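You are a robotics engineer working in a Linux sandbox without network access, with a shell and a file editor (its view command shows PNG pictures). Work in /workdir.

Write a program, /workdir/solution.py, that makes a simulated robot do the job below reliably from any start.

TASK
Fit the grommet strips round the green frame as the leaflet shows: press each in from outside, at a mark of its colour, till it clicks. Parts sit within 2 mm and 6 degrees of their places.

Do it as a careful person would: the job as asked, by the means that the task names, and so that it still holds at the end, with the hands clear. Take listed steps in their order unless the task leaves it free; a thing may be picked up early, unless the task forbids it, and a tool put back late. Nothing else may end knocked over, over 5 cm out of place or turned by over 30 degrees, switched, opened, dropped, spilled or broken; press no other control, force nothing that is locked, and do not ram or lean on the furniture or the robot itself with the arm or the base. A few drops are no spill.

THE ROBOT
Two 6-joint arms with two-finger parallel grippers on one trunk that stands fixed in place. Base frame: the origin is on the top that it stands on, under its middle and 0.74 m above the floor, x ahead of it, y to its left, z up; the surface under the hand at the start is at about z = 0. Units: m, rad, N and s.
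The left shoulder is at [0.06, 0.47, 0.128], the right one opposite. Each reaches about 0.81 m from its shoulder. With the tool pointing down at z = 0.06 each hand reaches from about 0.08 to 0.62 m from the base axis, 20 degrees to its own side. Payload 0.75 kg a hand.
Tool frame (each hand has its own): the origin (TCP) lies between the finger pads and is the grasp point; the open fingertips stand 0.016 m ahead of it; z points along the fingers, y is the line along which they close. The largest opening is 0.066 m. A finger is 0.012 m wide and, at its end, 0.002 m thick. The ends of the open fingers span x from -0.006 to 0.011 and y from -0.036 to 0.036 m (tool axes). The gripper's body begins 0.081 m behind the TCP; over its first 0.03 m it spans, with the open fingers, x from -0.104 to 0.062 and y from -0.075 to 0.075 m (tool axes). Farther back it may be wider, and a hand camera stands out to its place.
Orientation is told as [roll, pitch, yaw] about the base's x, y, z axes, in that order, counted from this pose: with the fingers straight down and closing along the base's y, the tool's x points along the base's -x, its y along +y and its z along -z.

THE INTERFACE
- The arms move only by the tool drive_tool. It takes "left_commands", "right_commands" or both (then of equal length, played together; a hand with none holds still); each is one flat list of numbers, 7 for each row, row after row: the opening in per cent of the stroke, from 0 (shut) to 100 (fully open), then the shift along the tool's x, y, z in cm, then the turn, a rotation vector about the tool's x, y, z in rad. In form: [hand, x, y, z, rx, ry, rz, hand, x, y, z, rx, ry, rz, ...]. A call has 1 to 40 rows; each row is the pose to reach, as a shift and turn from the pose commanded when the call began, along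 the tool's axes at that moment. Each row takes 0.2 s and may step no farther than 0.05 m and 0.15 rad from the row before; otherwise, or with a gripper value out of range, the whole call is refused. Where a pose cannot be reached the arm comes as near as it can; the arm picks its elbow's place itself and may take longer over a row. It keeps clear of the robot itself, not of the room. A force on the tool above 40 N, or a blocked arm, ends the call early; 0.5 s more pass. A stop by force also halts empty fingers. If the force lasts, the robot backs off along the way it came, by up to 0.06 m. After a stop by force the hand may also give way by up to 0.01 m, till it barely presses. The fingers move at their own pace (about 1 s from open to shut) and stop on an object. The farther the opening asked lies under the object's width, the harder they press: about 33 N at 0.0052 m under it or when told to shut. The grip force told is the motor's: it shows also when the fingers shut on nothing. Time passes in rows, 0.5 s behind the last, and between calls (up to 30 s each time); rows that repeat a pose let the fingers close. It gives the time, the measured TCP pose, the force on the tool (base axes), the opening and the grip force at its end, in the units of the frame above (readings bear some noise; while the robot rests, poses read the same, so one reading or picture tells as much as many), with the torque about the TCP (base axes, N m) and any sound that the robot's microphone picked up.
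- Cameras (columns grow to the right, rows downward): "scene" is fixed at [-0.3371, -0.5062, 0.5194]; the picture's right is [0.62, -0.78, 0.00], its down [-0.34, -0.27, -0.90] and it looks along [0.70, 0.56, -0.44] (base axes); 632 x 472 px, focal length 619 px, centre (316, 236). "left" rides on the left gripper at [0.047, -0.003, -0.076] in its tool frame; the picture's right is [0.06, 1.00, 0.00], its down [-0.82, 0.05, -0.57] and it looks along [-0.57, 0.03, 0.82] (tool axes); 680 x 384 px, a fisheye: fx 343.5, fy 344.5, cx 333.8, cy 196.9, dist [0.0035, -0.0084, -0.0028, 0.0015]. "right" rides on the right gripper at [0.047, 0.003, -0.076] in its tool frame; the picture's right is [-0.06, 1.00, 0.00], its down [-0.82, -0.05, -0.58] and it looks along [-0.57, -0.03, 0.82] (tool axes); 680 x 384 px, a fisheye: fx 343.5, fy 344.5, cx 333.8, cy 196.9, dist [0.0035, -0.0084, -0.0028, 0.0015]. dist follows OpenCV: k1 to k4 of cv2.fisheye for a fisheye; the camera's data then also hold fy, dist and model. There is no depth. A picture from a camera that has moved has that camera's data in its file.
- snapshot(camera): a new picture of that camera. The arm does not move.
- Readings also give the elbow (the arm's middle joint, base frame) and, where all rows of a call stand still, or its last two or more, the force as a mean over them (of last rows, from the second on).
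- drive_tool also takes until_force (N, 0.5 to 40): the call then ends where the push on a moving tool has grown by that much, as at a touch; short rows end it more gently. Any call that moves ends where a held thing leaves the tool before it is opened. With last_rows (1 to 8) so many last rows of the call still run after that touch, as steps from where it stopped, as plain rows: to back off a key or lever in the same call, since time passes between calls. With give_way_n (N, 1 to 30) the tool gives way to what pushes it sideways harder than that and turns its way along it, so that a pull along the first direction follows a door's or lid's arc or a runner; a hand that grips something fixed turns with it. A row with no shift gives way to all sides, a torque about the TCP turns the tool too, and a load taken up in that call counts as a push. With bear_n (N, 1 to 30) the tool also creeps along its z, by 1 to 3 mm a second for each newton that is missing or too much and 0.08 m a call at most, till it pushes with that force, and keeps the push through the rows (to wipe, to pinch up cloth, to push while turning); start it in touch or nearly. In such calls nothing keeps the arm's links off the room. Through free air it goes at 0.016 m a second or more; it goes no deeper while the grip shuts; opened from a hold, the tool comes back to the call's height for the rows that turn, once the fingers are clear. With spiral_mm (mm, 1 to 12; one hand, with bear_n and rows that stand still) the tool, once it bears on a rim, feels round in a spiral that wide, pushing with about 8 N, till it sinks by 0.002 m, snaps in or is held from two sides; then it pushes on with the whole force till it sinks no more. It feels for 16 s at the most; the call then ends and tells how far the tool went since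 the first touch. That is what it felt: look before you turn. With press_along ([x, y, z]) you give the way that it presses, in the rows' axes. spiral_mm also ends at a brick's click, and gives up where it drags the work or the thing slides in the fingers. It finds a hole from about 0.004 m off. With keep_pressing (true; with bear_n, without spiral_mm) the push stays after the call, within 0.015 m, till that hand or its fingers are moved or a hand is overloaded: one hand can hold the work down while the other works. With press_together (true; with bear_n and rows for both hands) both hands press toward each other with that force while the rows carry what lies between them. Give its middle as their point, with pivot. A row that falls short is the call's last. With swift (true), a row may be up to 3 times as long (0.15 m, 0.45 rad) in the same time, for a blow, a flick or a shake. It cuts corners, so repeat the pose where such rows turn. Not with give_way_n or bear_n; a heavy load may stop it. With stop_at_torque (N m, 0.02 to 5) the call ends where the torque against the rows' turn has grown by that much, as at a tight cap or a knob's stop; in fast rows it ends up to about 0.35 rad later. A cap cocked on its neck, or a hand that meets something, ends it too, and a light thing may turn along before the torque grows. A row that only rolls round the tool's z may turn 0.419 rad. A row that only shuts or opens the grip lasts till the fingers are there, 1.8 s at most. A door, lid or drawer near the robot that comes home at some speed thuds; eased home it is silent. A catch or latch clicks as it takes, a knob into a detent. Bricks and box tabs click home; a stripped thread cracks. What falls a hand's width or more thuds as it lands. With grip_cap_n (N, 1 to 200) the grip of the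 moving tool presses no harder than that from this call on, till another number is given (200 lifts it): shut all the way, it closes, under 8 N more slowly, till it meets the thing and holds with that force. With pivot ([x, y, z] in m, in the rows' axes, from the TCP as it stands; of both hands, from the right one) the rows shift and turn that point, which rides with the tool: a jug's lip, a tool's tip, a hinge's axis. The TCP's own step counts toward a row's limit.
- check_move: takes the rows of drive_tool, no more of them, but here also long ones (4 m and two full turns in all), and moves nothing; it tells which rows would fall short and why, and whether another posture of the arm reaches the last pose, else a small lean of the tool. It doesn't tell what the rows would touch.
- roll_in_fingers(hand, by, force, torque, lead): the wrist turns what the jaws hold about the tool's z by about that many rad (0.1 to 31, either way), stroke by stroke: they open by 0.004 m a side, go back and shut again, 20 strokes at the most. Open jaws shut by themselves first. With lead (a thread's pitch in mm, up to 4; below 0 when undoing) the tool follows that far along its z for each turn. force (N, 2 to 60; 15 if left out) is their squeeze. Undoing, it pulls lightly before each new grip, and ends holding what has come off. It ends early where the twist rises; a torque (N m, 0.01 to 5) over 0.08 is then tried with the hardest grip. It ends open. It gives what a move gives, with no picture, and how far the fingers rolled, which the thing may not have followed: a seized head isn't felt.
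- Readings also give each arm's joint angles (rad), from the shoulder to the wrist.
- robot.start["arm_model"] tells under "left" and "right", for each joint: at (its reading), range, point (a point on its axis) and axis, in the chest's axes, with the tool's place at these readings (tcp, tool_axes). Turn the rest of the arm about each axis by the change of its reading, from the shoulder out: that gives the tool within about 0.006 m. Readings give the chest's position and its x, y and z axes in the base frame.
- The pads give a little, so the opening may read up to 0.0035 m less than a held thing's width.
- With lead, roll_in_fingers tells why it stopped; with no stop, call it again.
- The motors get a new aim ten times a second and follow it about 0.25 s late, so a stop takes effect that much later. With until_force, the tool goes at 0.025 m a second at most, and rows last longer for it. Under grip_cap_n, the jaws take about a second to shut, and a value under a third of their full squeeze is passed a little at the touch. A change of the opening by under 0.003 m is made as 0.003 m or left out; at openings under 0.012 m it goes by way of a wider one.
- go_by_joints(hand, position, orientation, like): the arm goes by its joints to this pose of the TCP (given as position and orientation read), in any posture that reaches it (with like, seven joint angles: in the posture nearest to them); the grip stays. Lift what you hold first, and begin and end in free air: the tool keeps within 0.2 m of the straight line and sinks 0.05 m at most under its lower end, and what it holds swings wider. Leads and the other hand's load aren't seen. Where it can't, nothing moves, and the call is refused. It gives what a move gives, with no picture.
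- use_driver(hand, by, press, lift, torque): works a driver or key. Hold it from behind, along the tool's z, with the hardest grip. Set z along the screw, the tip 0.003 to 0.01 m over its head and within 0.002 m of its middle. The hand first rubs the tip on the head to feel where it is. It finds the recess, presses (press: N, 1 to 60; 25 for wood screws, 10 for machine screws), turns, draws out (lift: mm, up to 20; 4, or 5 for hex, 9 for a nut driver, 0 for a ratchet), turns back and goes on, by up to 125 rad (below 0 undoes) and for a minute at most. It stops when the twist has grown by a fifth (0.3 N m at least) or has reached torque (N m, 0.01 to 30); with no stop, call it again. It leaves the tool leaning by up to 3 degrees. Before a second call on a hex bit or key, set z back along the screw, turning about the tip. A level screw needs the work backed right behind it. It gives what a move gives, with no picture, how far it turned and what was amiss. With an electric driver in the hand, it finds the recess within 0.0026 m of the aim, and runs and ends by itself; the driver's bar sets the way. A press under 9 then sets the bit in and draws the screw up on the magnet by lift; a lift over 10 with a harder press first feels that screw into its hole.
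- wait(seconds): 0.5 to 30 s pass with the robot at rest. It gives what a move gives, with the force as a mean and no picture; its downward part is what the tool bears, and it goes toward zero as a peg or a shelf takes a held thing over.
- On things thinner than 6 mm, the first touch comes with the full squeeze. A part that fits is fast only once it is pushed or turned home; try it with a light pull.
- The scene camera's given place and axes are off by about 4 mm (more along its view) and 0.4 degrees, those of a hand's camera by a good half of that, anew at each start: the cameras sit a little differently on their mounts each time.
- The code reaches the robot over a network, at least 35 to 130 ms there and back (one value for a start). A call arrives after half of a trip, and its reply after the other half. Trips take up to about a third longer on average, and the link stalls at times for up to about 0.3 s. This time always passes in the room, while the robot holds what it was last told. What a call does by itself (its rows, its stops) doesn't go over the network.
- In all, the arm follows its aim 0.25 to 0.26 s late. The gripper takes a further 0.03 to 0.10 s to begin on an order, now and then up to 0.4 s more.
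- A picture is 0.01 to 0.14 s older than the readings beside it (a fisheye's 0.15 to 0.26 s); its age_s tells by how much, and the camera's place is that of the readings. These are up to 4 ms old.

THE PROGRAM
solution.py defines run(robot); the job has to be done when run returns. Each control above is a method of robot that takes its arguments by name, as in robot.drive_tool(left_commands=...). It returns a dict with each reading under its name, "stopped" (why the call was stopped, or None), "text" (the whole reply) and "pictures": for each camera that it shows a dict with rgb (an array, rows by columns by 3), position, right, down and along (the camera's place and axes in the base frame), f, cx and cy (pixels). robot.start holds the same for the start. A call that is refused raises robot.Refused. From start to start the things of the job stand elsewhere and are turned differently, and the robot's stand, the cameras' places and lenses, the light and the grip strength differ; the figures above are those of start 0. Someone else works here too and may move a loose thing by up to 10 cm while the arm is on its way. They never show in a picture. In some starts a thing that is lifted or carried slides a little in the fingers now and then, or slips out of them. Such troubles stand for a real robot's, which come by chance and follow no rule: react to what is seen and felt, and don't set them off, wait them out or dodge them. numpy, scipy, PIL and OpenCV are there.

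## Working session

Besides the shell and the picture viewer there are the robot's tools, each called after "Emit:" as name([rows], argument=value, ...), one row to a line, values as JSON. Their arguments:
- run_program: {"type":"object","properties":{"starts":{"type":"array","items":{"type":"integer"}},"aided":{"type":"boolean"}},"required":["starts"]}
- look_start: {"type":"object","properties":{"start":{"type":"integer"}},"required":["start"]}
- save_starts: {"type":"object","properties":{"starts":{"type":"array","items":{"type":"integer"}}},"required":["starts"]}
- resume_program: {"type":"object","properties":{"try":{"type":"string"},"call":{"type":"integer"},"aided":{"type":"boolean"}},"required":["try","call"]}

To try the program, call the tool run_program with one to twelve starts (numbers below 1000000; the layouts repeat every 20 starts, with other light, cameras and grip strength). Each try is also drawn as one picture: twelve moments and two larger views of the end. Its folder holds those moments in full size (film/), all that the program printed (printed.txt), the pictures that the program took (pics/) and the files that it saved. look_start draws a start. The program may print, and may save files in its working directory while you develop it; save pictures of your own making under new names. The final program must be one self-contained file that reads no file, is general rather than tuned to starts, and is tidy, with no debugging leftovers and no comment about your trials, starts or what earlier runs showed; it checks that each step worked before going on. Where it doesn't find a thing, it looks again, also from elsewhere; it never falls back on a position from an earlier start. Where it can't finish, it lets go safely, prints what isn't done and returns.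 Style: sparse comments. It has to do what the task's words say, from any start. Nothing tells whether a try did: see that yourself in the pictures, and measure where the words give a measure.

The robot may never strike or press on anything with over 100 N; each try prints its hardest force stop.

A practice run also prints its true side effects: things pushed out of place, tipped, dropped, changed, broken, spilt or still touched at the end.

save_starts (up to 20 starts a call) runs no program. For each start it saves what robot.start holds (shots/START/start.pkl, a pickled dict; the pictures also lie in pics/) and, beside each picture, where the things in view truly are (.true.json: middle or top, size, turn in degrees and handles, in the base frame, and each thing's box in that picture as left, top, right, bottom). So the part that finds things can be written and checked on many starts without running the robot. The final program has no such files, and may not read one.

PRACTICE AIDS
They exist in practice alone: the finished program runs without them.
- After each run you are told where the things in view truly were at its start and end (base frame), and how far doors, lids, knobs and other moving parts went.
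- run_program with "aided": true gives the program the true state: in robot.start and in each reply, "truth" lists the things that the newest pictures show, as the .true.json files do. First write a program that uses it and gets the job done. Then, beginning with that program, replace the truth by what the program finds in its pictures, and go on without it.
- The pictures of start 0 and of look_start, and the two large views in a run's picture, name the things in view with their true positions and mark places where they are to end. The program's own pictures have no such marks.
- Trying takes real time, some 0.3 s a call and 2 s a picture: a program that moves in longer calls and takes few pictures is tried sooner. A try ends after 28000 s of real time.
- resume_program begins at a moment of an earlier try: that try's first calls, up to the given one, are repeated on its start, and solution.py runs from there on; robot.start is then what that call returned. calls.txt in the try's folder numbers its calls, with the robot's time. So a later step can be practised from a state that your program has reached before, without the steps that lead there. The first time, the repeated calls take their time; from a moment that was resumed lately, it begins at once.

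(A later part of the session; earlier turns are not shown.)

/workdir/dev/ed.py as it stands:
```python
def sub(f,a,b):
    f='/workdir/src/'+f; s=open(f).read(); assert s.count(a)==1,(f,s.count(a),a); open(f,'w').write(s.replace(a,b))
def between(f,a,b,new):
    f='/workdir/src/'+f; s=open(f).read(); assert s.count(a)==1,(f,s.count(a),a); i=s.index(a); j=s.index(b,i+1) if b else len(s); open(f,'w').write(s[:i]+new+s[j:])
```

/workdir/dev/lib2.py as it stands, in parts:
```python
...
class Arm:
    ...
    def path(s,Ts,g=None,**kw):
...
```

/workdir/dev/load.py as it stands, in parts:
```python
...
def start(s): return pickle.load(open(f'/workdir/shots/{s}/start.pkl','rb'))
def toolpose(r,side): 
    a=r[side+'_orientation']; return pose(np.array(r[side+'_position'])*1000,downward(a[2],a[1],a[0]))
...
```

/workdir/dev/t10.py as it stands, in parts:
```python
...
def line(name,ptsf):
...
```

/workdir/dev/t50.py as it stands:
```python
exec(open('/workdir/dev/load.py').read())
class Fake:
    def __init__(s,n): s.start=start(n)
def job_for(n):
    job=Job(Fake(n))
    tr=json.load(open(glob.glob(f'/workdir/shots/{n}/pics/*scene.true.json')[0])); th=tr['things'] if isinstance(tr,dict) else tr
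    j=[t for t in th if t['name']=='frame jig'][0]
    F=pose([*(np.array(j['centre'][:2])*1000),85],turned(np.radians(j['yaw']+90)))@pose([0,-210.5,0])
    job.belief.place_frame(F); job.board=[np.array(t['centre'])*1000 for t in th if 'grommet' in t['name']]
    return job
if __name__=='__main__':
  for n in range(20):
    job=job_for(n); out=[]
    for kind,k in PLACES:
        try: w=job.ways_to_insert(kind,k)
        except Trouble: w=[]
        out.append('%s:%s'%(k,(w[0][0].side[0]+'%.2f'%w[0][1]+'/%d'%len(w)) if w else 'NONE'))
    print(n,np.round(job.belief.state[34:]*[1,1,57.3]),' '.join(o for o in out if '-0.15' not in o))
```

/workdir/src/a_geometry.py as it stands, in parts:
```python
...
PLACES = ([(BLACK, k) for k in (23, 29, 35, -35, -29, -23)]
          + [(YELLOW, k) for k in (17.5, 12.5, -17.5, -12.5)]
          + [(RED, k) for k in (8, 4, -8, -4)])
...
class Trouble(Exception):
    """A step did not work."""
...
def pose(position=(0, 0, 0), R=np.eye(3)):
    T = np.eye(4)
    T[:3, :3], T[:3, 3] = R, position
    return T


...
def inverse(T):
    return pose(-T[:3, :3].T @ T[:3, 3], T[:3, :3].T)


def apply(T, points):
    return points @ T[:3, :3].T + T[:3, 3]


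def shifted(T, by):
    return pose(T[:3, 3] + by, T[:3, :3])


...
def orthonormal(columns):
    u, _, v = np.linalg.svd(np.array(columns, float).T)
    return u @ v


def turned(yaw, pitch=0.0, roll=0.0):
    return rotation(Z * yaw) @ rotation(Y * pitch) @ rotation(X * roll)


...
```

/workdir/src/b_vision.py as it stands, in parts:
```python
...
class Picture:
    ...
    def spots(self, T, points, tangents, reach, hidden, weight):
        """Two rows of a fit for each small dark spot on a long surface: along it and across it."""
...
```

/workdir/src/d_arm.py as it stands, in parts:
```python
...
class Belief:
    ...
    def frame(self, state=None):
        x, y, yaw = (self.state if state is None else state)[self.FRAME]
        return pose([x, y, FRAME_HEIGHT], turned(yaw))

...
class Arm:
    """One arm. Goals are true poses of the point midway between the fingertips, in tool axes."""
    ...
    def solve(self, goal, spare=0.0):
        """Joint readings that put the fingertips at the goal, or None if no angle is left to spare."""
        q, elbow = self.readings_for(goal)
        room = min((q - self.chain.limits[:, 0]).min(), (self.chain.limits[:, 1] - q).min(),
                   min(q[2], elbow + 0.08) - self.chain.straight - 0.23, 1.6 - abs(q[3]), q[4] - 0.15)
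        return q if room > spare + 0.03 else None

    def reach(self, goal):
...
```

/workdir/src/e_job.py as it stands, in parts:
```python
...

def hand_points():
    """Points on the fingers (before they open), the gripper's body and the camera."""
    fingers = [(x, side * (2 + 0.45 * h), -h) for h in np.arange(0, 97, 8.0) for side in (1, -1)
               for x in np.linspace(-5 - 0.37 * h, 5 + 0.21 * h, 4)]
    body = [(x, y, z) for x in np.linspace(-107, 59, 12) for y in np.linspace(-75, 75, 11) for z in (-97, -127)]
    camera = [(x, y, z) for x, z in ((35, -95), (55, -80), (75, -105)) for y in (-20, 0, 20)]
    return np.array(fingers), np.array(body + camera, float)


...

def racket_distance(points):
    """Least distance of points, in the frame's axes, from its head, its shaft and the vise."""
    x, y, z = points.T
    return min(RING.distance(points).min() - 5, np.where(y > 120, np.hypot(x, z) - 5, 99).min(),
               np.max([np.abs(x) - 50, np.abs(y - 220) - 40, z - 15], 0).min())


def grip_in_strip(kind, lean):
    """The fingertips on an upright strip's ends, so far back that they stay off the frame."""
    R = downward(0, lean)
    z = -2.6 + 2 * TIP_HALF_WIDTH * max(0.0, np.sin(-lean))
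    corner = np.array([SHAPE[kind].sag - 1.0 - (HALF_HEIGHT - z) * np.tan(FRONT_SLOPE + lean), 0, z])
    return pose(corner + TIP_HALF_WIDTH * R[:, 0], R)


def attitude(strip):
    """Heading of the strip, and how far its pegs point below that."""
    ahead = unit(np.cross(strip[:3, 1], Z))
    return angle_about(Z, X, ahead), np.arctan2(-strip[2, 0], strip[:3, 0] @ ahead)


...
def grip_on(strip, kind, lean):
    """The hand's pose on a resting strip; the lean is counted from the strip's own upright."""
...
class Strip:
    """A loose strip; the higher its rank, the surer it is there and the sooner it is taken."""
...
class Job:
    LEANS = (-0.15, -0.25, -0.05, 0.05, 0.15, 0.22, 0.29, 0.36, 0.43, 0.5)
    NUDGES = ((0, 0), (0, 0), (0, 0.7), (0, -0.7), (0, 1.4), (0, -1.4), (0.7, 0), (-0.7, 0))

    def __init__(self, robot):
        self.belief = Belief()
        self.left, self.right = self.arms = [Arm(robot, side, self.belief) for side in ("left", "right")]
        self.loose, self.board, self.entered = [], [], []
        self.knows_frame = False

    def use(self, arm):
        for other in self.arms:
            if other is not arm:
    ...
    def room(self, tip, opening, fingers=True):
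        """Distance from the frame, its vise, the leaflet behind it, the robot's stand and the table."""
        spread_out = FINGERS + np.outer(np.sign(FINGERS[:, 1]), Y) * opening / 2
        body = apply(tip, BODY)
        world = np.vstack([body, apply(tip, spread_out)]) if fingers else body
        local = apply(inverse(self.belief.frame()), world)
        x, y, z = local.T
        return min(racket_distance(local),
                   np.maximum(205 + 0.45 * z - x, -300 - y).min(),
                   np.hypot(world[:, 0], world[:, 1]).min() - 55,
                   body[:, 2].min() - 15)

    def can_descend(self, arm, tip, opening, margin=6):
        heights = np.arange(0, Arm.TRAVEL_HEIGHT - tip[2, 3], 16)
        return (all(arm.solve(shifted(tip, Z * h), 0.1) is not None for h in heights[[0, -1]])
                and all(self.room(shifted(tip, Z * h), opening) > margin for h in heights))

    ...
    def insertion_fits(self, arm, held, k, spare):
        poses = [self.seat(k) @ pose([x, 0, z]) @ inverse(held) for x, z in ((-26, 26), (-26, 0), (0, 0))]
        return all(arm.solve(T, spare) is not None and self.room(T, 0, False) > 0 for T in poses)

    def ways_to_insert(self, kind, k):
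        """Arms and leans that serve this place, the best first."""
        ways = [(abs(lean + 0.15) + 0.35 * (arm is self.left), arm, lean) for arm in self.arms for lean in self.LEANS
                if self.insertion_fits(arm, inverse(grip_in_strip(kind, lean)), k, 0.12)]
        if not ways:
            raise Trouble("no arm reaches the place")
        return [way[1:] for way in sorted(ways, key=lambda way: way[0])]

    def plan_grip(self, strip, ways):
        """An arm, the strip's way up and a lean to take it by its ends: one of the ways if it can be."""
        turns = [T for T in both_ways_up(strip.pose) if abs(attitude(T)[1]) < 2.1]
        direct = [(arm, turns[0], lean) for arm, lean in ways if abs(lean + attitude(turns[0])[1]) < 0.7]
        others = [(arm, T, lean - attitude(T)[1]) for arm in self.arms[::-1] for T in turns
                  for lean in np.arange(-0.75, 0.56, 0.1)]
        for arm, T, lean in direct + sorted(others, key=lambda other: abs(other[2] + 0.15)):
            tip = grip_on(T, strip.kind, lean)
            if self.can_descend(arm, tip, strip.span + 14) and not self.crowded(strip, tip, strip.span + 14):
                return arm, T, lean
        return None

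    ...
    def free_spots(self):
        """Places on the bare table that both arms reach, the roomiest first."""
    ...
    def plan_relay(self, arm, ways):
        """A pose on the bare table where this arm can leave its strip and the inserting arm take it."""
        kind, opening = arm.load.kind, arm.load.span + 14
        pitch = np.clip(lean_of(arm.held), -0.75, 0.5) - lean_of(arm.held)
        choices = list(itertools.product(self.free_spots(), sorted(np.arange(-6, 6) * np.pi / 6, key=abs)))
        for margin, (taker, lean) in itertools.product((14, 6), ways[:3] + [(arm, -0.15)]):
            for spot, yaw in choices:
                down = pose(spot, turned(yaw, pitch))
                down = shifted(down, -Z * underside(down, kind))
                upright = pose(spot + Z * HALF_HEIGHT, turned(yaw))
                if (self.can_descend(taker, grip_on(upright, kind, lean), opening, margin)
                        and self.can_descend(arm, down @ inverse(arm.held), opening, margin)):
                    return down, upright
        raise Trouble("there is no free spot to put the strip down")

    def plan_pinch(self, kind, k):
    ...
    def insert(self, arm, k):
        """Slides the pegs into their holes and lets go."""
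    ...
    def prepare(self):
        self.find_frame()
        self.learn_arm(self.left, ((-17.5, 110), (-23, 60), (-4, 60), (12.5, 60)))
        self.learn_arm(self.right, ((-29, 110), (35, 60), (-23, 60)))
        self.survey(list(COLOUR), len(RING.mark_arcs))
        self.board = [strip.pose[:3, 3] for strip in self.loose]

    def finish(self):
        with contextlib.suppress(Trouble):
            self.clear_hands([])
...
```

```bash
cd /workdir; cat dev/ed.py; python3 - <<'E'
import sys; sys.path.insert(0,'dev')
from ed import *
sub('src/d_arm.py','''        room = min((q - self.chain.limits[:, 0]).min(), (self.chain.limits[:, 1] - q).min(),
                   min(q[2], elbow + 0.08) - self.chain.straight - 0.23, 1.6 - abs(q[3]), q[4] - 0.15)
        return q if room > spare + 0.03 else None
''','''        to_stops = min((q - self.chain.limits[:, 0]).min(), (self.chain.limits[:, 1] - q).min()) - 0.03
        to_straight = min(q[2], elbow + 0.08) - self.chain.straight - 0.26
        return q if min(2 * to_stops, to_straight, 1.57 - abs(q[3]), q[4] - 0.18) > spare else None
''')
sub('src/e_job.py','''arm.solve(shifted(tip, Z * h), 0.1) is not None for h in heights[[0, -1]])''','''arm.solve(shifted(tip, Z * h), margin / 75) is not None for h in heights[[0, -1]])''')
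sub('src/e_job.py','''0.36, 0.43, 0.5)''','''0.36, 0.43, 0.5, 0.57)''')
between('src/e_job.py','''        ways = [(abs(lean + 0.15) + 0.35''','''    def plan_grip(''','''        for spare in (0.12, 0.06):
            ways = [(arm, lean) for arm in self.arms for lean in self.LEANS
                    if self.insertion_fits(arm, inverse(grip_in_strip(kind, lean)), k, spare)]
            if ways:
                return sorted(ways, key=lambda way: abs(way[1] + 0.15) + 0.35 * (way[0] is self.left))
        raise Trouble("no arm reaches the place")

''')
sub('src/e_job.py','''        for margin, (taker, lean) in itertools.product((14, 6), ways[:3] + [(arm, -0.15)]):
''','''        for margin, (taker, lean) in [*itertools.product((14, 9), ways[:3]), (7, (arm, -0.15))]:
''')
E
sed -n '/def ways_to_insert/,/def plan_grip/p' src/e_job.py
cat > dev/t52.py <<'E'
__name__='x'; exec(open('/workdir/dev/t50.py').read())
rng=np.random.default_rng(int(sys.argv[1]))
for n in (0,3,4,6,7,10,11,19):
  for rep in range(3):
    job=job_for(n); job.belief.state[:34]=rng.normal(size=34)*np.sqrt(np.diag(job.belief.covariance)[:34])*(rep>0)
    out=[]
    for kind,k in PLACES:
        t0=time.time()
        try:
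            w=job.ways_to_insert(kind,k); job.plan_pinch(kind,k)
            r=job.right; r.load=Strip(kind,np.eye(4),1); r.held=inverse(grip_in_strip(kind,-.15))
            down,up=job.plan_relay(r,w)
            g=job.plan_grip(Strip(kind,up,2),w)
            ok=(g[0],g[2]) in w
            if not ok or g[2]>.2: out.append('%s:%s%.2f%s(%d,%d,%d)%.0fs'%(k,g[0].side[0],g[2],'' if ok else 'BAD',*up[:2,3],np.degrees(attitude(up)[0]),time.time()-t0))
        except Trouble as t: out.append('%s:%s'%(k,t))
    print(n,' '.join(out))
E
python3 dev/t52.py 0
```

```text
def sub(f,a,b):
    f='/workdir/src/'+f; s=open(f).read(); assert s.count(a)==1,(f,s.count(a),a); open(f,'w').write(s.replace(a,b))
def between(f,a,b,new):
    f='/workdir/src/'+f; s=open(f).read(); assert s.count(a)==1,(f,s.count(a),a); i=s.index(a); j=s.index(b,i+1) if b else len(s); open(f,'w').write(s[:i]+new+s[j:])
    def ways_to_insert(self, kind, k):
        """Arms and leans that serve this place, the best first."""
        ways = [(abs(lean + 0.15) + 0.35 * (arm is self.left), arm, lean) for arm in self.arms for lean in self.LEANS
                if self.insertion_fits(arm, inverse(grip_in_strip(kind, lean)), k, 0.12)]
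        if not ways:
            raise Trouble("no arm reaches the place")
        return [way[1:] for way in sorted(ways, key=lambda way: way[0])]

    def plan_grip(self, strip, ways):
0 29:l0.50(170,-5,119)1s
0 29:no arm reaches the place
0 29:l0.43(170,-5,119)1s
3 
3 29:r-0.15BAD(170,-35,59)3s
3 
4 23:r-0.15BAD(170,-50,0)3s 17.5:r-0.15BAD(170,-50,0)3s
4 23:r-0.15BAD(170,-50,0)2s 29:r-0.15BAD(170,-50,0)1s 17.5:r-0.15BAD(170,-50,0)3s
4 23:r-0.15BAD(170,-50,0)2s 17.5:r-0.15BAD(170,-50,0)3s
6 23:r-0.15BAD(170,-50,0)1s 17.5:r-0.15BAD(170,-50,0)3s
6 23:r-0.15BAD(170,-50,0)1s 17.5:r-0.15BAD(170,-50,0)3s
6 23:r-0.15BAD(170,-50,0)1s 17.5:r-0.15BAD(170,-50,0)3s 12.5:r-0.15BAD(170,-50,0)3s
7 23:r-0.15BAD(140,-65,59)3s -29:r-0.15BAD(140,-65,59)3s -23:r-0.15BAD(140,-65,59)3s -17.5:r-0.15BAD(140,-65,59)3s
7 23:r-0.15BAD(140,-65,59)3s -29:r-0.15BAD(140,-65,59)3s -23:r-0.15BAD(140,-65,59)3s -17.5:r-0.15BAD(140,-65,59)3s
7 23:r-0.15BAD(140,-65,59)3s -29:r-0.15BAD(140,-65,59)3s -23:r-0.15BAD(140,-65,59)3s -17.5:r-0.15BAD(140,-65,59)3s
10 
10 29:r-0.15BAD(170,-35,59)3s
10 
11 23:r-0.15BAD(170,-50,0)3s 17.5:r-0.15BAD(170,-50,0)3s
11 23:r-0.15BAD(170,-50,0)3s 17.5:r-0.15BAD(170,-50,0)3s
11 23:r-0.15BAD(170,-50,0)2s 17.5:r-0.15BAD(170,-50,0)3s
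19 23:r-0.15BAD(155,-65,0)3s
19 23:r-0.15BAD(155,-65,0)3s
19 23:r-0.15BAD(155,-65,0)3sTraceback (most recent call last):
  File "<stdin>", line 3, in <module>
  File "/workdir/dev/ed.py", line 2, in sub
    f='/workdir/src/'+f; s=open(f).read(); assert s.count(a)==1,(f,s.count(a),a); open(f,'w').write(s.replace(a,b))
                           ~~~~^^^
FileNotFoundError: [Errno 2] No such file or directory: '/workdir/src/src/d_arm.py'
```

```bash
cd /workdir; python3 - <<'E'
import sys; sys.path.insert(0,'dev')
from ed import *
sub('d_arm.py','''        room = min((q - self.chain.limits[:, 0]).min(), (self.chain.limits[:, 1] - q).min(),
                   min(q[2], elbow + 0.08) - self.chain.straight - 0.23, 1.6 - abs(q[3]), q[4] - 0.15)
        return q if room > spare + 0.03 else None
''','''        to_stops = min((q - self.chain.limits[:, 0]).min(), (self.chain.limits[:, 1] - q).min()) - 0.03
        to_straight = min(q[2], elbow + 0.08) - self.chain.straight - 0.26
        return q if min(2 * to_stops, to_straight, 1.57 - abs(q[3]), q[4] - 0.18) > spare else None
''')
sub('e_job.py','''arm.solve(shifted(tip, Z * h), 0.1) is not None for h in heights[[0, -1]])''','''arm.solve(shifted(tip, Z * h), margin / 75) is not None for h in heights[[0, -1]])''')
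sub('e_job.py','''0.36, 0.43, 0.5)''','''0.36, 0.43, 0.5, 0.57)''')
between('e_job.py','''        ways = [(abs(lean + 0.15) + 0.35''','''    def plan_grip(''','''        for spare in (0.12, 0.06):
            ways = [(arm, lean) for arm in self.arms for lean in self.LEANS
                    if self.insertion_fits(arm, inverse(grip_in_strip(kind, lean)), k, spare)]
            if ways:
                return sorted(ways, key=lambda way: abs(way[1] + 0.15) + 0.35 * (way[0] is self.left))
        raise Trouble("no arm reaches the place")

''')
sub('e_job.py','''        for margin, (taker, lean) in itertools.product((14, 6), ways[:3] + [(arm, -0.15)]):
''','''        for margin, (taker, lean) in [*itertools.product((14, 9), ways[:3]), (7, (arm, -0.15))]:
''')
E
cat > dev/t53.py <<'E'
__name__='x'; exec(open('/workdir/dev/t50.py').read())
n=int(sys.argv[1]); lean=float(sys.argv[2]); job=job_for(n)
print(job.free_spots()[:,:2].astype(int).tolist())
for y in range(160,-170,-20):
    row=''
    for x in range(90,480,20):
        best=-99; anyr=False
        for yaw in np.arange(12)*np.pi/6:
            tip=grip_on(pose([x,y,5],turned(yaw)),4,lean); hs=np.arange(0,128,16)
            if all(job.left.solve(shifted(tip,Z*h),.12) is not None for h in hs[[0,-1]]):
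                best=max(best,min(job.room(shifted(tip,Z*h),50) for h in hs))
        r=any(job.can_descend(job.right,grip_on(pose([x,y,5],turned(yaw)),4,-.15),50,9) for yaw in np.arange(12)*np.pi/6)
        row+='%4d%s'%(best,'*' if r else ' ') if best>-99 else '   . '
    print('%4d'%y,row)
E
python3 dev/t53.py 6 0.5
```

```text
[[170, -50], [170, -35], [170, -20], [185, -50], [155, -65], [170, -65], [170, -5], [155, 55], [170, 10], [155, 70], [155, -50], [170, 55], [185, -35], [170, 25], [170, 40], [185, -65], [155, 40], [155, -35], [170, 70], [155, 25], [140, 70], [185, -20], [155, -20], [200, -50], [155, 10]]
 160   23   23   23   23   23   23   23   23   11   -2   -2   -1   -2   -2   -3   -2   -3   -3   -1   -3 
 140   23   23   23   23   23   23   23   17    0    0   -1   -3   -1   -1   -2   -2   -2   -3   -3   -3 
 120   23   23   23*  23   23   23   23    9   -2   -2   -1    0    0    4    0   -2   -3   -3   -3   -2 
 100   23   23*  23*  23*  23*  23   14   -1   -2   -2   -1    0    0    0    0    0   -2   -2   -3   -2 
  80   23   23   22   23*  23*  23*   5   -2   -1   -1   -1    0    0    0   -1   -2    2   -3   -3   -2 
  60   19   23   12   23*  22*  17*   4   -1   -1    0    0    0   -3   -1   -2   -1    1   -2   -3   -2 
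  40    6   13    4   20*  15*   0*   5*   0   -2    6    0   -2   -2   -2   -2   -1    1   -2   -2   -3 
  20    0    0    0   13*  11*  -1*   5*  -1    0    0    0   -3   -3   -2   -3    0    0   -3   -2   -1 
   0    0   -3    0    7*  17*   6*   4    0   -1    0   -1   -2    0   -2   -2   -2    2   -2   -3   -2 
 -20    0   -3    0    6*   7*  -3*   6*  -2   -1   -2   -1    0   -2    0   -2    0   -1   -3   -1   -3 
 -40    4   -3    0    6*  -2*   0*  12*   3*  -2   -1   -3    0    0    3   -4   -3   -3   -2   -3   -4 
 -60    1    0    0*   6*  -2*   0*  12*   0*  -2   -1   -1   -2   -1   -3   -2   -2   -3   -4    .    . 
 -80    4    0    0*   6*  -2*   7*  12*  10*  -3*  -2*  -1   -3   -1   -2   -3   -3    .    .    .    . 
-100    2    9*   0*   6*   0*  17*  13*   0*  -3*  -1*  -2*  -4   -1   -2    .    .    .    .    .    . 
-120   18*  19*   3*   7*  10*  23*  22*   9*  -2*  -2*  -4*  -2*  -3*   .    .    .    .    .    .    . 
-140   17*  12*   0*   9*  20*  23*  23*  -2*  -3*  -1*  -2*   .    .    .    .    .    .    .    .    . 
-160   23*  23*  11*  16*  23*  23*  20*   2*  -2*   .    .    .    .    .    .    .    .    .    .    . 
```

```bash
cd /workdir; python3 - <<'E'
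import sys; sys.path.insert(0,'dev')
from ed import *
between('e_job.py','''        spots = np.array([(x, y, 0.0) for x in range(110''','''    def plan_relay(''','''        spots = np.array([(x, y, 0.0) for x in range(110, 470, 18) for y in range(-160, 160, 18)])
        local = apply(inverse(self.belief.frame()), spots)
        taken = np.array(self.board + [strip.pose[:3, 3] for strip in self.loose] + [np.zeros(3)])
        free = np.min([np.hypot(*local.T[:2]) - 120, np.hypot(*spots.T[:2]) - 110, 100 - local[:, 0],
                       np.linalg.norm(spots[:, None] - taken, axis=2).min(1) - 35]
                      + [2 * (600 - np.hypot(*(spots - arm.chain.shoulder).T[:2])) for arm in self.arms], 0)
        return [spots[i] for i in np.argsort(-free) if free[i] > 12]

''')
E
python3 dev/t52.py 0
```

```text
0 29:l0.29(146,-88,29)1s
0 29:l0.50(146,-88,90)0s
0 29:l0.29(146,-88,29)1s
3 
3 
3 
4 23:l0.36(146,56,90)1s
4 23:l0.43(110,-106,29)1s 29:r0.57(110,-106,29)4s 17.5:l0.22(146,56,90)1s
4 23:l0.43(146,56,90)1s 17.5:l0.22(110,-106,59)1s
6 23:l0.50(128,110,59)2s 17.5:l0.29(146,56,90)1s
6 23:l0.50(128,110,59)2s 17.5:l0.29(146,56,90)1s
6 23:r0.57(146,20,-90)3s 17.5:l0.29(146,56,90)1s
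7 23:r0.22(128,-106,-29)3s -29:r0.22(128,-106,-29)3s -23:r0.22(128,-106,-29)3s -17.5:r-0.15BAD(146,-70,59)6s
7 23:r0.22(128,-106,-29)4s -29:r0.22(128,-106,-29)4s -23:r0.22(128,-106,-29)4s -17.5:r0.50(128,-106,-29)6s
7 23:r0.22(128,-106,-29)4s -29:r0.22(128,-106,-29)4s -23:r0.22(128,-106,-29)4s -17.5:r0.36(128,-106,-29)4s
10 
10 
10 
11 23:l0.36(146,56,90)1s 17.5:l0.22(146,56,90)1s
11 23:l0.36(146,56,90)1s 17.5:l0.22(146,56,90)1s
11 23:l0.43(110,-106,29)1s 17.5:l0.22(146,56,90)1s
19 23:r0.43(110,-106,-119)0s
19 23:r0.43(110,-106,-119)0s
19 23:r0.50(110,-106,-150)0s
```

View /workdir/shots/6/pics/000_scene.png

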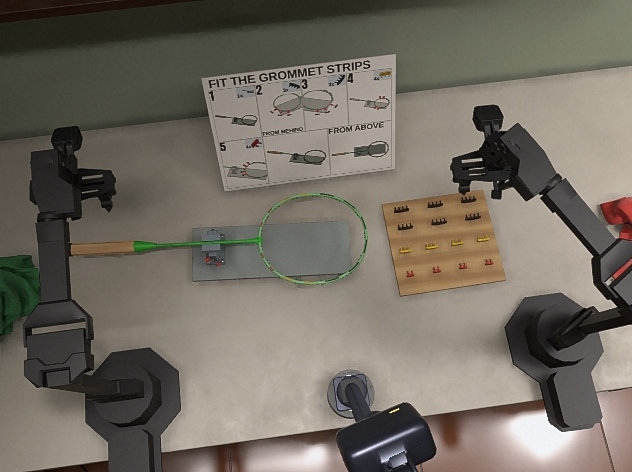

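```bash
cd /workdir; python3 dev/t53.py 7 0.05; python3 - <<'E'
import json,glob
for n in (7,19,3):
    tr=json.load(open(f'/workdir/shots/{n}/pics/000_scene.true.json')); th=tr['things'] if isinstance(tr,dict) else tr
    print(n,[(t['name'],[round(c*1000) for c in t.get('centre',t.get('top',[0]))],[round(c*1000) for c in t.get('size',[])],t.get('yaw')) for t in th if 'grommet' not in t['name']])
E
```

```text
7 [('frame jig', [275, 276, 49], [668, 217, 97], -97.0)]
19 [('frame jig', [290, 259, 49], [668, 217, 97], -90.0)]
3 [('frame jig', [290, 309, 49], [668, 217, 97], -90.0)]Traceback (most recent call last):
  File "/workdir/dev/t53.py", line 3, in <module>
    print(job.free_spots()[:,:2].astype(int).tolist())
          ~~~~~~~~~~~~~~~~^^^^^^
TypeError: list indices must be integers or slices, not tuple
```

View /workdir/shots/7/pics/000_scene.png

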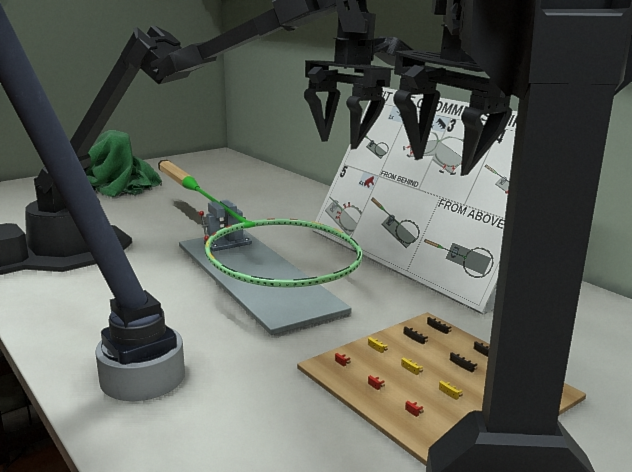

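```bash
cd /workdir; sed -i 's/^print(job.free_spots.*$/print(np.round(job.board)[:,:2].astype(int).tolist())/' dev/t53.py; python3 dev/t53.py 7 0.05 | cut -c1-110; cat shots/7/pics/000_scene.json | tr -d ' \n' | cut -c1-600; echo;  cat shots/6/pics/000_scene.json | tr -d ' \n' | cut -c1-600
```

```text
[[208, -313], [208, -251], [266, -313], [266, -251], [323, -302], [323, -220], [323, -138], [368, -302], [368,
 160   12    5    9    1    4    4    4   -1   -2   -1    1    2    4   -1    5    0  -10  -30  -50  -70 
 140    6    5    9    3    5    0   -2   -2   -1   -1   -2    0    5    2    4   -1  -12  -32  -52  -72 
 120    4    3    0    4    4   -1   -1    0    1    0    0   -1    3    4    0    0  -15  -35  -55  -74 
 100    1    0    0    4    1    0    0    5    7    7    0    0    0    6    1    1  -17  -37  -57  -77 
  80  -11   -1    0    5   -1    0    0    5*   4    5*   2    0   -1    5    3    0  -20  -40  -59    . 
  60  -20   -4    0    6   -1    0    6    5    4    5*   2   -1   -1    4    4   -2  -22  -42    .    . 
  40  -31  -14    0    5   -1    0    0*   6    5    5    0   -1    0    4    0   -5  -25    .    .    . 
  20  -39  -19    0    4    1   -1    0    2    6*   0*   0    0    4    4    0   -7    .    .    .    . 
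   0  -38  -19   -2    4    5   -1   -1   -1    0    0   -1    0    6    2   -1    .    .    .    .    . 
 -20  -39  -19   -2    0    4    5    0   -2   -1   -2    0    4    5    .    .    .    .    .    .    . 
 -40  -31  -14    1   -1    3    4    4    4    5    4    5    .    .    .    .    .    .    .    .    . 
 -60  -20   -4    4*   5*   9*   4*   4    4    1    .    .    .    .    .    .    .    .    .    .    . 
 -80  -11    5    5*   5*   5*  -1*   .    .    .    .    .    .    .    .    .    .    .    .    .    . 
-100    .    .    .    .    .    .    .    .    .    .    .    .    .    .    .    .    .    .    .    . 
-120    .    .    .    .    .    .    .    .    .    .    .    .    .    .    .    .    .    .    .    . 
-140    .    .    .    .    .    .    .    .    .    .    .    .    .    .    .    .    .    .    .    . 
-160    .    .    .    .    .    .    .    .    .    .    .    .    .    .    .    .    .    .    .    . 
{"position":[-0.2408,-0.6639,0.4393],"right":[0.8007,-0.5991,0.0],"down":[-0.212,-0.2833,-0.9353],"along":[0.5603,0.7489,-0.3538],"f":648.4,"cx":316.0,"cy":236.0,"age_s":0.11}

{"position":[-0.1317,0.0905,1.4581],"right":[-0.1306,-0.9914,0.0],"down":[-0.934,0.123,-0.3354],"along":[0.3325,-0.0438,-0.9421],"f":648.4,"cx":316.0,"cy":236.0,"age_s":0.037}
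```

```bash
cd /workdir; python3 - <<'E'
import sys; sys.path.insert(0,'dev')
from ed import *
sub('e_job.py','''[*itertools.product((14, 9), ways[:3]), (7, (arm, -0.15))]''','''[*itertools.product((14, 9), ways[:3]), *itertools.product((7,), ways + [(arm, -0.15)])]''')
E
cat > dev/t52.py <<'E'
__name__='x'; exec(open('/workdir/dev/t50.py').read())
rng=np.random.default_rng(int(sys.argv[1]))
def strips(n):
    tr=json.load(open(f'/workdir/shots/{n}/pics/000_scene.true.json')); th=tr['things'] if isinstance(tr,dict) else tr
    return [t for t in th if 'grommet' in t['name']]
for n in (0,3,4,6,7,10,11,19):
  for rep in range(4):
    job=job_for(n); job.belief.state[:34]=rng.normal(size=34)*np.sqrt(np.diag(job.belief.covariance)[:34])*(rep>0)
    out=[]
    for kind,k in PLACES:
        t0=time.time()
        try:
            w=job.ways_to_insert(kind,k); job.plan_pinch(kind,k)
            c=job.board[rng.integers(len(job.board))]
            g=job.plan_grip(Strip(kind,pose([c[0],c[1],13],turned(job.belief.state[36])),1),w)
            if g is None: out.append('%s:NOGRIP%s'%(k,c)); continue
            if (g[0],g[2]) in w:
                if g[2]>0: out.append('%s:D%s%.2f'%(k,g[0].side[0],g[2]))
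                continue
            r=g[0]; r.load=Strip(kind,np.eye(4),1); r.held=inverse(grip_in_strip(kind,g[2]))
            down,up=job.plan_relay(r,w)
            g=job.plan_grip(Strip(kind,up,2),w)
            ok=(g[0],g[2]) in w
            if not ok or g[2]>.2: out.append('%s:%s%.2f%s(%d,%d,%d)%.0fs'%(k,g[0].side[0],g[2],'' if ok else 'BAD',*up[:2,3],np.degrees(attitude(up)[0]),time.time()-t0))
        except Trouble as t: out.append('%s:%s'%(k,t))
    print(n,' '.join(out))
E
python3 dev/t52.py 1
```

```text
0 29:l0.29(146,-88,29)1s
0 29:l0.29(146,-88,29)1s
0 29:l0.29(146,-88,29)1s
0 29:l0.29(146,-88,29)1s
3 
3 
3 
3 
4 23:l0.36(146,56,90)1s
4 23:l0.36(146,56,90)1s
4 23:l0.36(146,56,90)1s 29:Dr0.15
4 23:l0.36(146,56,90)1s 29:Dr0.15
6 23:l0.50(128,110,59)2s 17.5:l0.29(146,56,90)1s
6 23:l0.50(146,20,-90)1s 17.5:l0.29(146,56,90)1s
6 23:l0.50(146,56,90)1s 17.5:l0.36(146,56,90)1s
6 23:Dr0.57 17.5:l0.29(146,56,90)1s
7 23:Dr0.22 -35:NOGRIP[556.  69. 133.] -29:Dr0.22 -23:NOGRIP[556.  69. 133.] -17.5:r0.57(110,-106,-119)11s -8:NOGRIP[556.  69. 133.]
7 23:r0.22(146,-106,-29)9s 29:NOGRIP[ 368. -138.   13.] -29:NOGRIP[ 368. -138.   13.] -23:Dr0.22 12.5:NOGRIP[ 368. -138.   13.] -17.5:r-0.15BAD(146,-70,59)16s
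7 23:NOGRIP[ 368. -138.   13.] -29:Dr0.22 -23:Dr0.22 12.5:NOGRIP[556.  69. 133.] -17.5:r-0.15BAD(146,-70,59)19s
7 23:Dr0.29 -29:Dr0.22 -23:Dr0.22 -17.5:NOGRIP[ 368. -138.   13.] -12.5:NOGRIP[ 368. -138.   13.]
10 
10 
10 
10 
11 23:l0.36(146,56,90)1s 17.5:l0.22(146,56,90)1s
11 23:l0.36(146,56,90)1s
11 23:l0.43(146,56,90)1s 17.5:l0.22(146,56,90)1s
11 23:l0.36(146,56,90)1s
19 23:r0.43(110,-106,-119)1s
19 23:Dr0.50
19 23:r0.50(110,-106,-119)0s
19 23:Dr0.50
```

```bash
cd /workdir; cat > dev/t54.py <<'E'
__name__='x'; exec(open('/workdir/dev/t50.py').read())
for n in range(20):
    job=job_for(n); F=inverse(job.belief.frame()); seen={}
    for f in glob.glob(f'/workdir/shots/{n}/pics/*.true.json'):
        tr=json.load(open(f)); th=tr['things'] if isinstance(tr,dict) else tr
        for t in th: seen[t['name']+str(t['centre'])]=t
    L=[t for t in seen.values() if max(t['size'])>.1 and t['name']!='frame jig']
    S=apply(F,np.array([t['centre'] for t in seen.values() if max(t['size'])<.1])*1000)
    print(n,[(t['name'][:22],np.round(apply(F,np.array(t['centre'])*1000)).astype(int).tolist(),[round(c*1000) for c in t['size']],t['yaw'],t.get('tilt')) for t in L],'strips x',S[:,0].min().round(),S[:,0].max().round(),'y',S[:,1].min().round(),S[:,1].max().round(),len(S))
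E
python3 dev/t54.py
```

```text
0 [('grommet strip board', [0, -314, -79], [250, 230, 11], -87.0, 0)] strips x -72.0 98.0 y -410.0 -222.0 14
1 [('grommet strip board', [-15, -318, -79], [250, 230, 11], -90.0, 0)] strips x -82.0 78.0 y -412.0 -226.0 14
2 [('grommet strip board', [-15, -318, -79], [250, 230, 11], -90.0, 0)] strips x -82.0 78.0 y -412.0 -226.0 14
3 [('grommet strip board', [-2, -310, -79], [250, 230, 11], -83.0, 0)] strips x -79.0 101.0 y -412.0 -218.0 14
4 [('grommet strip board', [-15, -318, -79], [250, 230, 11], -90.0, 0)] strips x -82.0 78.0 y -412.0 -226.0 14
5 [('grommet strip board', [-15, -318, -79], [250, 230, 11], -90.0, 0)] strips x -82.0 78.0 y -412.0 -226.0 14
6 [('grommet strip board', [6, -307, -79], [250, 230, 11], -89.0, 0)] strips x -71.0 107.0 y -406.0 -215.0 14
7 [('grommet leaflet', [304, 39, 48], [420, 193, 265], -91.0, 0)] strips x -17.0 163.0 y -382.0 -189.0 14
8 [('grommet strip board', [-15, -318, -79], [250, 230, 11], -90.0, 0)] strips x -82.0 78.0 y -412.0 -226.0 14
9 [('grommet strip board', [-15, -318, -79], [250, 230, 11], -90.0, 0)] strips x -82.0 78.0 y -412.0 -226.0 14
10 [('grommet strip board', [-15, -312, -79], [250, 230, 11], -86.0, 0)] strips x -89.0 84.0 y -410.0 -220.0 14
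11 [('grommet strip board', [-14, -322, -79], [250, 230, 11], -92.0, 0)] strips x -85.0 83.0 y -414.0 -226.0 14
12 [('grommet leaflet', [264, -78, 48], [420, 193, 265], -89.0, 0)] strips x -82.0 78.0 y -412.0 -226.0 14
13 [('grommet strip board', [-15, -318, -79], [250, 230, 11], -90.0, 0)] strips x -82.0 78.0 y -412.0 -226.0 14
14 [('grommet strip board', [-15, -318, -79], [250, 230, 11], -90.0, 0)] strips x -82.0 78.0 y -412.0 -226.0 14
15 [('grommet leaflet', [267, -68, 48], [420, 193, 265], -90.0, 0)] strips x -74.0 90.0 y -412.0 -224.0 14
16 [('grommet strip board', [-15, -318, -79], [250, 230, 11], -90.0, 0)] strips x -82.0 78.0 y -412.0 -226.0 14
17 [('grommet strip board', [-15, -318, -79], [250, 230, 11], -90.0, 0)] strips x -82.0 78.0 y -412.0 -226.0 14
18 [('grommet strip board', [-15, -318, -79], [250, 230, 11], -90.0, 0)] strips x -82.0 78.0 y -412.0 -226.0 14
19 [('grommet strip board', [-15, -318, -79], [250, 230, 11], -90.0, 0)] strips x -82.0 78.0 y -412.0 -226.0 14
```

```bash
cd /workdir; cat > dev/t53.py <<'E'
__name__='x'; exec(open('/workdir/dev/t50.py').read())
n=int(sys.argv[1]); job=job_for(n)
for lean in map(float,sys.argv[2:]):
  print(lean,'  ',''.join('%4d '%x for x in range(70,300,15)))
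  for y in range(-20,-190,-15):
    row=''
    for x in range(70,300,15):
        best=-99; anyr=False
        for yaw in np.arange(24)*np.pi/12:
            tip=grip_on(pose([x,y,5],turned(yaw)),3,lean); hs=np.arange(0,128,16)
            if all(job.left.solve(shifted(tip,Z*h),.1) is not None for h in hs[[0,-1]]):
                if job.can_descend(job.right,grip_on(pose([x,y,5],turned(yaw)),3,-.15),40,7): best=max(best,min(job.room(shifted(tip,Z*h),40) for h in hs))
        row+='%4d '%best if best>-99 else '   . '
    print('%4d'%y,row)
E
python3 dev/t53.py 7 0.05 0.22 0.36
```

```text
0.05      70   85  100  115  130  145  160  175  190  205  220  235  250  265  280  295 
 -20    .    .    .    .    .    .    .    .    .    .    .    .    .    .    .    . 
 -35    .    .    .    .    .    .    0    .    .    .    .    .    .    .    .    . 
 -50    .    .    .    .    4    5    5   -1    .    .    .    .    .    .    .    . 
 -65    .    .    .    .    5    5    4    5    2   -1   -1    .    .    .    .    . 
 -80    .    .    .    4    5    4    4    5    4    .    .    .    .    .    .    . 
 -95    .    .    .    .    .    .    .    .    .    .    .    .    .    .    .    . 
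-110    .    .    .    .    .    .    .    .    .    .    .    .    .    .    .    . 
-125    .    .    .    .    .    .    .    .    .    .    .    .    .    .    .    . 
-140    .    .    .    .    .    .    .    .    .    .    .    .    .    .    .    . 
-155    .    .    .    .    .    .    .    .    .    .    .    .    .    .    .    . 
-170    .    .    .    .    .    .    .    .    .    .    .    .    .    .    .    . 
-185    .    .    .    .    .    .    .    .    .    .    .    .    .    .    .    . 
0.22      70   85  100  115  130  145  160  175  190  205  220  235  250  265  280  295 
 -20    .    .    .    .    .    .    .    .    .    .    .    .    .    .    .    . 
 -35    .    .    .    .    .    .   -2    .    .    .    .    .    .    .    .    . 
 -50    .    .    .    .   -2   -2   -4   -3    .    .    .    .    .    .    .    . 
 -65    .    .    .    .    0   -2   -1   -1   -2   -3   -4    .    .    .    .    . 
 -80    .    .    .    0   -1   -2   -1   -1   -1   -1   -3   -2   -2   -1   -3   -4 
 -95    .    .    0    0   -1   -1   -3   -2   -1   -1   -4   -2   -4    0    .    . 
-110    .    5    0    0    1    3   -1   -2   -1   -2    .    .    .    .    .    . 
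-125    .  -26  -18    0    1    .    .    .    .    .    .    .    .    .    .    . 
-140    .    .    .    .    .    .    .    .    .    .    .    .    .    .    .    . 
-155    .    .    .    .    .    .    .    .    .    .    .    .    .    .    .    . 
-170    .    .    .    .    .    .    .    .    .    .    .    .    .    .    .    . 
-185    .    .    .    .    .    .    .    .    .    .    .    .    .    .    .    . 
0.36      70   85  100  115  130  145  160  175  190  205  220  235  250  265  280  295 
 -20    .    .    .    .    .    .    .    .    .    .    .    .    .    .    .    . 
 -35    .    .    .    .    .    .   -3    .    .    .    .    .    .    .    .    . 
 -50    .    .    .    .   -2   -2   -3   -3    .    .    .    .    .    .    .    . 
 -65    .    .    .    .   -3   -2    0   -2   -3   -3   -3    .    .    .    .   -2 
 -80    .    .    .   -3   -3   -1   -3   -2   -3   -1   -3   -2   -3   -2   -3   -3 
 -95    .    .   -4   -3    0   -1   -2    0   -3   -3   -3   -2   -3   -1   -2   -1 
-110    .   -3    0    0   -1   -1    5    0   -1    0   -1    0   -3   -2   -3   -2 
-125    7   -2   -2    0    0    2   12    6    0    0    0   -2   -2   -2    .    . 
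-140   18    4   -2   -2    2   13   13   -1   -2   -3    .    .    .    .    .    . 
-155  -20   -7   -4   -4   -4    .    .    .    .    .    .    .    .    .    .    . 
-170    .    .    .    .    .    .    .    .    .    .    .    .    .    .    .    . 
-185    .    .    .    .    .    .    .    .    .    .    .    .    .    .    .    . 
```

```bash
cd /workdir; cat > dev/t55.py <<'E'
exec(open('/workdir/dev/load.py').read())
ims=[]
for n,side in [(int(a[:-1]),{'l':'left','r':'right'}[a[-1]]) for a in sys.argv[1:]]:
    s=start(n); p=s['pictures']['scene']; T=toolpose(s,side)@Arm.TIP
    C=inverse(pose(np.array(p['position'])*1000,orthonormal([p['right'],p['down'],p['along']])))
    def pr(P):
        Q=apply(C@T,P); return Q[:,:2]/Q[:,2:]*p['f']+[p['cx'],p['cy']]
    box=np.array([(x,y,z) for z in (-97,-127) for x,y in ((-107,-75),(59,-75),(59,75),(-107,75))],float)
    uv=pr(box); c=pr(np.array([[-20,0,-100.]]))[0]; r=np.abs(uv-c).max()*1.5
    Zm=480/(2*r); M=np.array([[Zm,0,240-Zm*c[0]],[0,Zm,240-Zm*c[1]]])
    im=cv2.warpAffine((255*(p['rgb']/255.)**.55).astype(np.uint8),M,(480,480),flags=cv2.INTER_CUBIC)
    u=(uv@M[:,:2].T+M[:,2]).astype(np.int32)
    cv2.polylines(im,[u[:4]],True,(255,0,0),1); cv2.line(im,tuple(u[0]),tuple(u[3]),(0,255,0),1)
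    ims.append(im)
Image.fromarray(np.vstack([np.hstack(ims[:3]),np.hstack(ims[3:])])).save('/workdir/tmp/m.png')
E
python3 dev/t55.py 6l 6r 0l 0r 7l 12l
```

```text
(no output)
```

View /workdir/tmp/m.png

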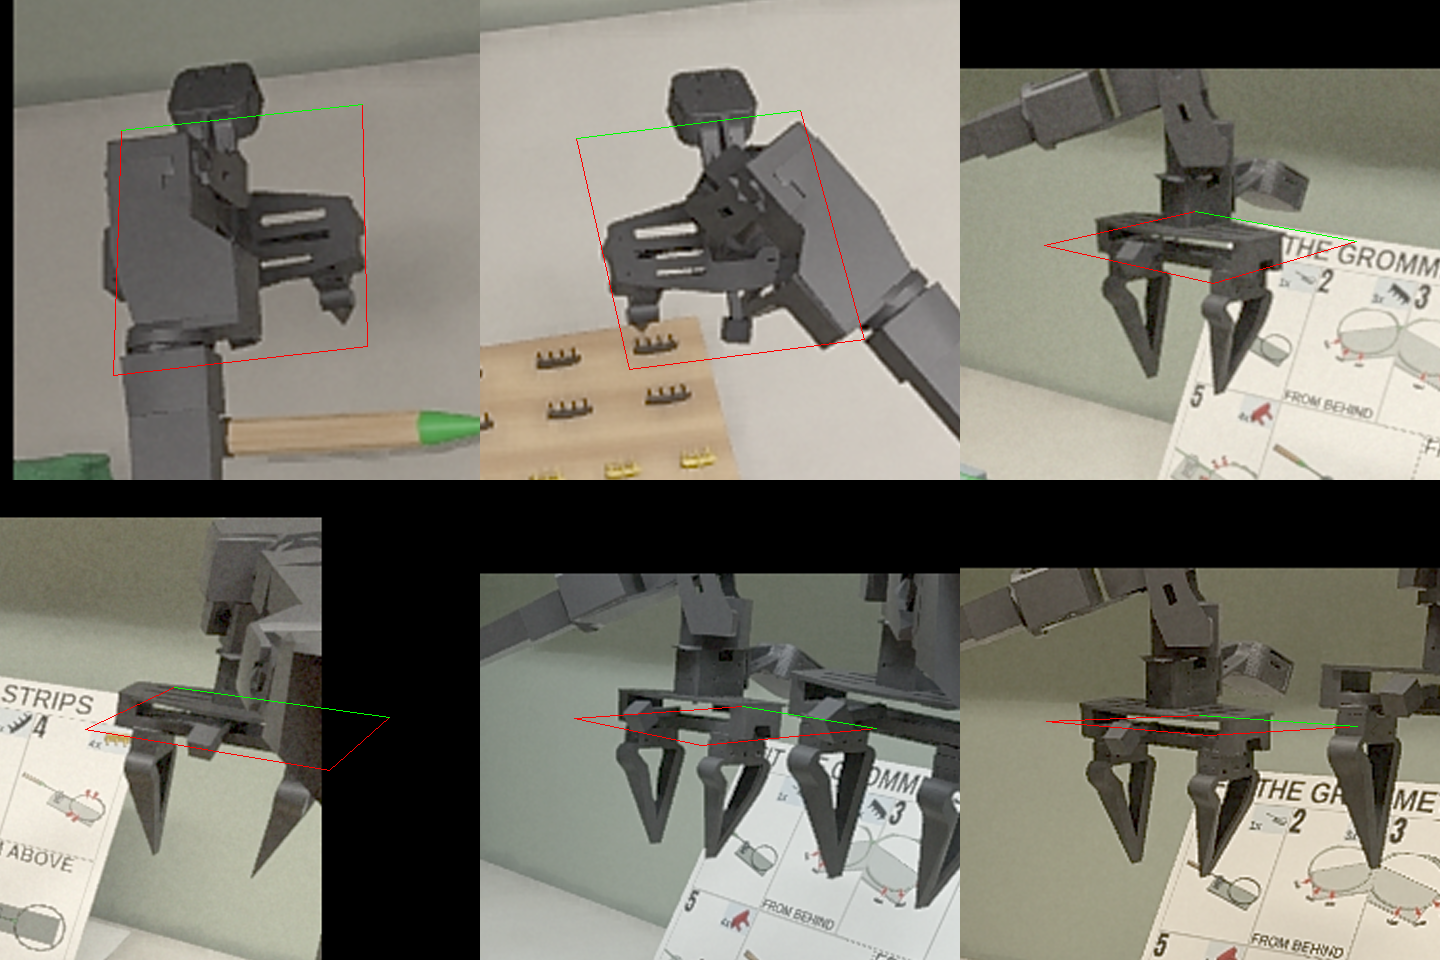

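```bash
cd /workdir; python3 - <<'E'
import sys; sys.path.insert(0,'dev')
from ed import *
between('e_job.py','''def hand_points():''','''def racket_distance''','''def lattice(*axes):
    return np.array(list(itertools.product(*axes)), float)


# Points on the closed fingers, and on the gripper's rail, the block before it and the camera behind it.
FINGERS = np.array([(x, side * (2 + 0.45 * h), -h) for h in np.arange(0, 97, 8.0) for side in (1, -1)
                    for x in np.linspace(-5 - 0.37 * h, 5 + 0.21 * h, 4)])
BODY = np.vstack([lattice(np.linspace(-42, 36, 7), np.linspace(-75, 75, 13), (-97, -127)),
                  lattice(np.linspace(-107, -54, 5), np.linspace(-28, 28, 5), (-100, -150)),
                  lattice((44, 56, 68), (-20, -7, 7, 20), (-80, -110))])


''')
sub('e_job.py','''np.maximum(205 + 0.45 * z - x, -300 - y).min(),''','''np.maximum(self.leaflet_foot + 0.45 * world[:, 2] - x, -300 - y).min(),''')
sub('e_job.py','''        self.knows_frame = False

    def use''','''        self.knows_frame = False
        self.leaflet_foot = 165.0  # how far it stands at least behind the frame's middle

    def use''')
sub('e_job.py','''        self.board = [strip.pose[:3, 3] for strip in self.loose]
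''','''        self.board = [strip.pose[:3, 3] for strip in self.loose]
        for place in self.board:
            self.leaflet_foot = max(self.leaflet_foot, apply(inverse(self.belief.frame()), place)[0] + 35)
''')
sub('e_job.py','''x, y, z = local.T
        return min(racket_distance(local),''','''x, y, _ = local.T
        return min(racket_distance(local),''')
E
sed -i 's/ for t in th if .grommet. in t\[.name.\]\]/ for t in th if "grommet" in t["name"] and max(t["size"])<.1]; job.leaflet_foot=max(165,apply(inverse(F),np.array(job.board))[:,0].max()+35)/' dev/t50.py; grep -n leaflet dev/t50.py;  python3 dev/t52.py 1
```

```text
9:    job.belief.place_frame(F); job.board=[np.array(t['centre'])*1000 for t in th if "grommet" in t["name"] and max(t["size"])<.1]; job.leaflet_foot=max(165,apply(inverse(F),np.array(job.board))[:,0].max()+35)
0 29:l0.29(182,-52,119)0s
0 29:l0.29(182,-52,119)0s
0 29:l0.29(182,-52,119)0s
0 29:l0.29(182,-52,119)0s
3 
3 
3 
3 
4 23:l0.36(164,-70,119)0s
4 23:l0.36(164,-70,119)0s
4 23:l0.36(164,-70,119)0s 29:Dr0.15
4 23:l0.36(164,-70,119)0s 29:Dr0.15
6 23:l0.50(164,-88,119)0s 17.5:l0.29(164,-70,119)0s
6 23:l0.50(164,-88,119)0s 17.5:l0.29(164,-70,119)0s
6 23:l0.50(164,-88,119)0s 17.5:l0.36(164,-70,119)0s
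6 23:Dr0.57 17.5:l0.29(164,-70,119)0s
7 23:Dr0.22 -23:Dr0.15 -17.5:Dr0.57
7 23:r0.22(110,-106,-119)4s -23:Dr0.15
7 23:r0.29(110,-106,-119)3s -23:Dr0.15
7 23:Dr0.29 -23:Dr0.15
10 
10 
10 
10 
11 23:l0.36(164,-70,119)0s 17.5:l0.22(164,-70,119)0s
11 23:l0.36(164,-70,119)0s
11 23:l0.43(164,-70,119)0s 17.5:l0.22(164,-70,119)0s
11 23:l0.36(164,-70,119)0s
19 23:Dr0.43
19 23:Dr0.50
19 23:Dr0.50
19 23:Dr0.50
```

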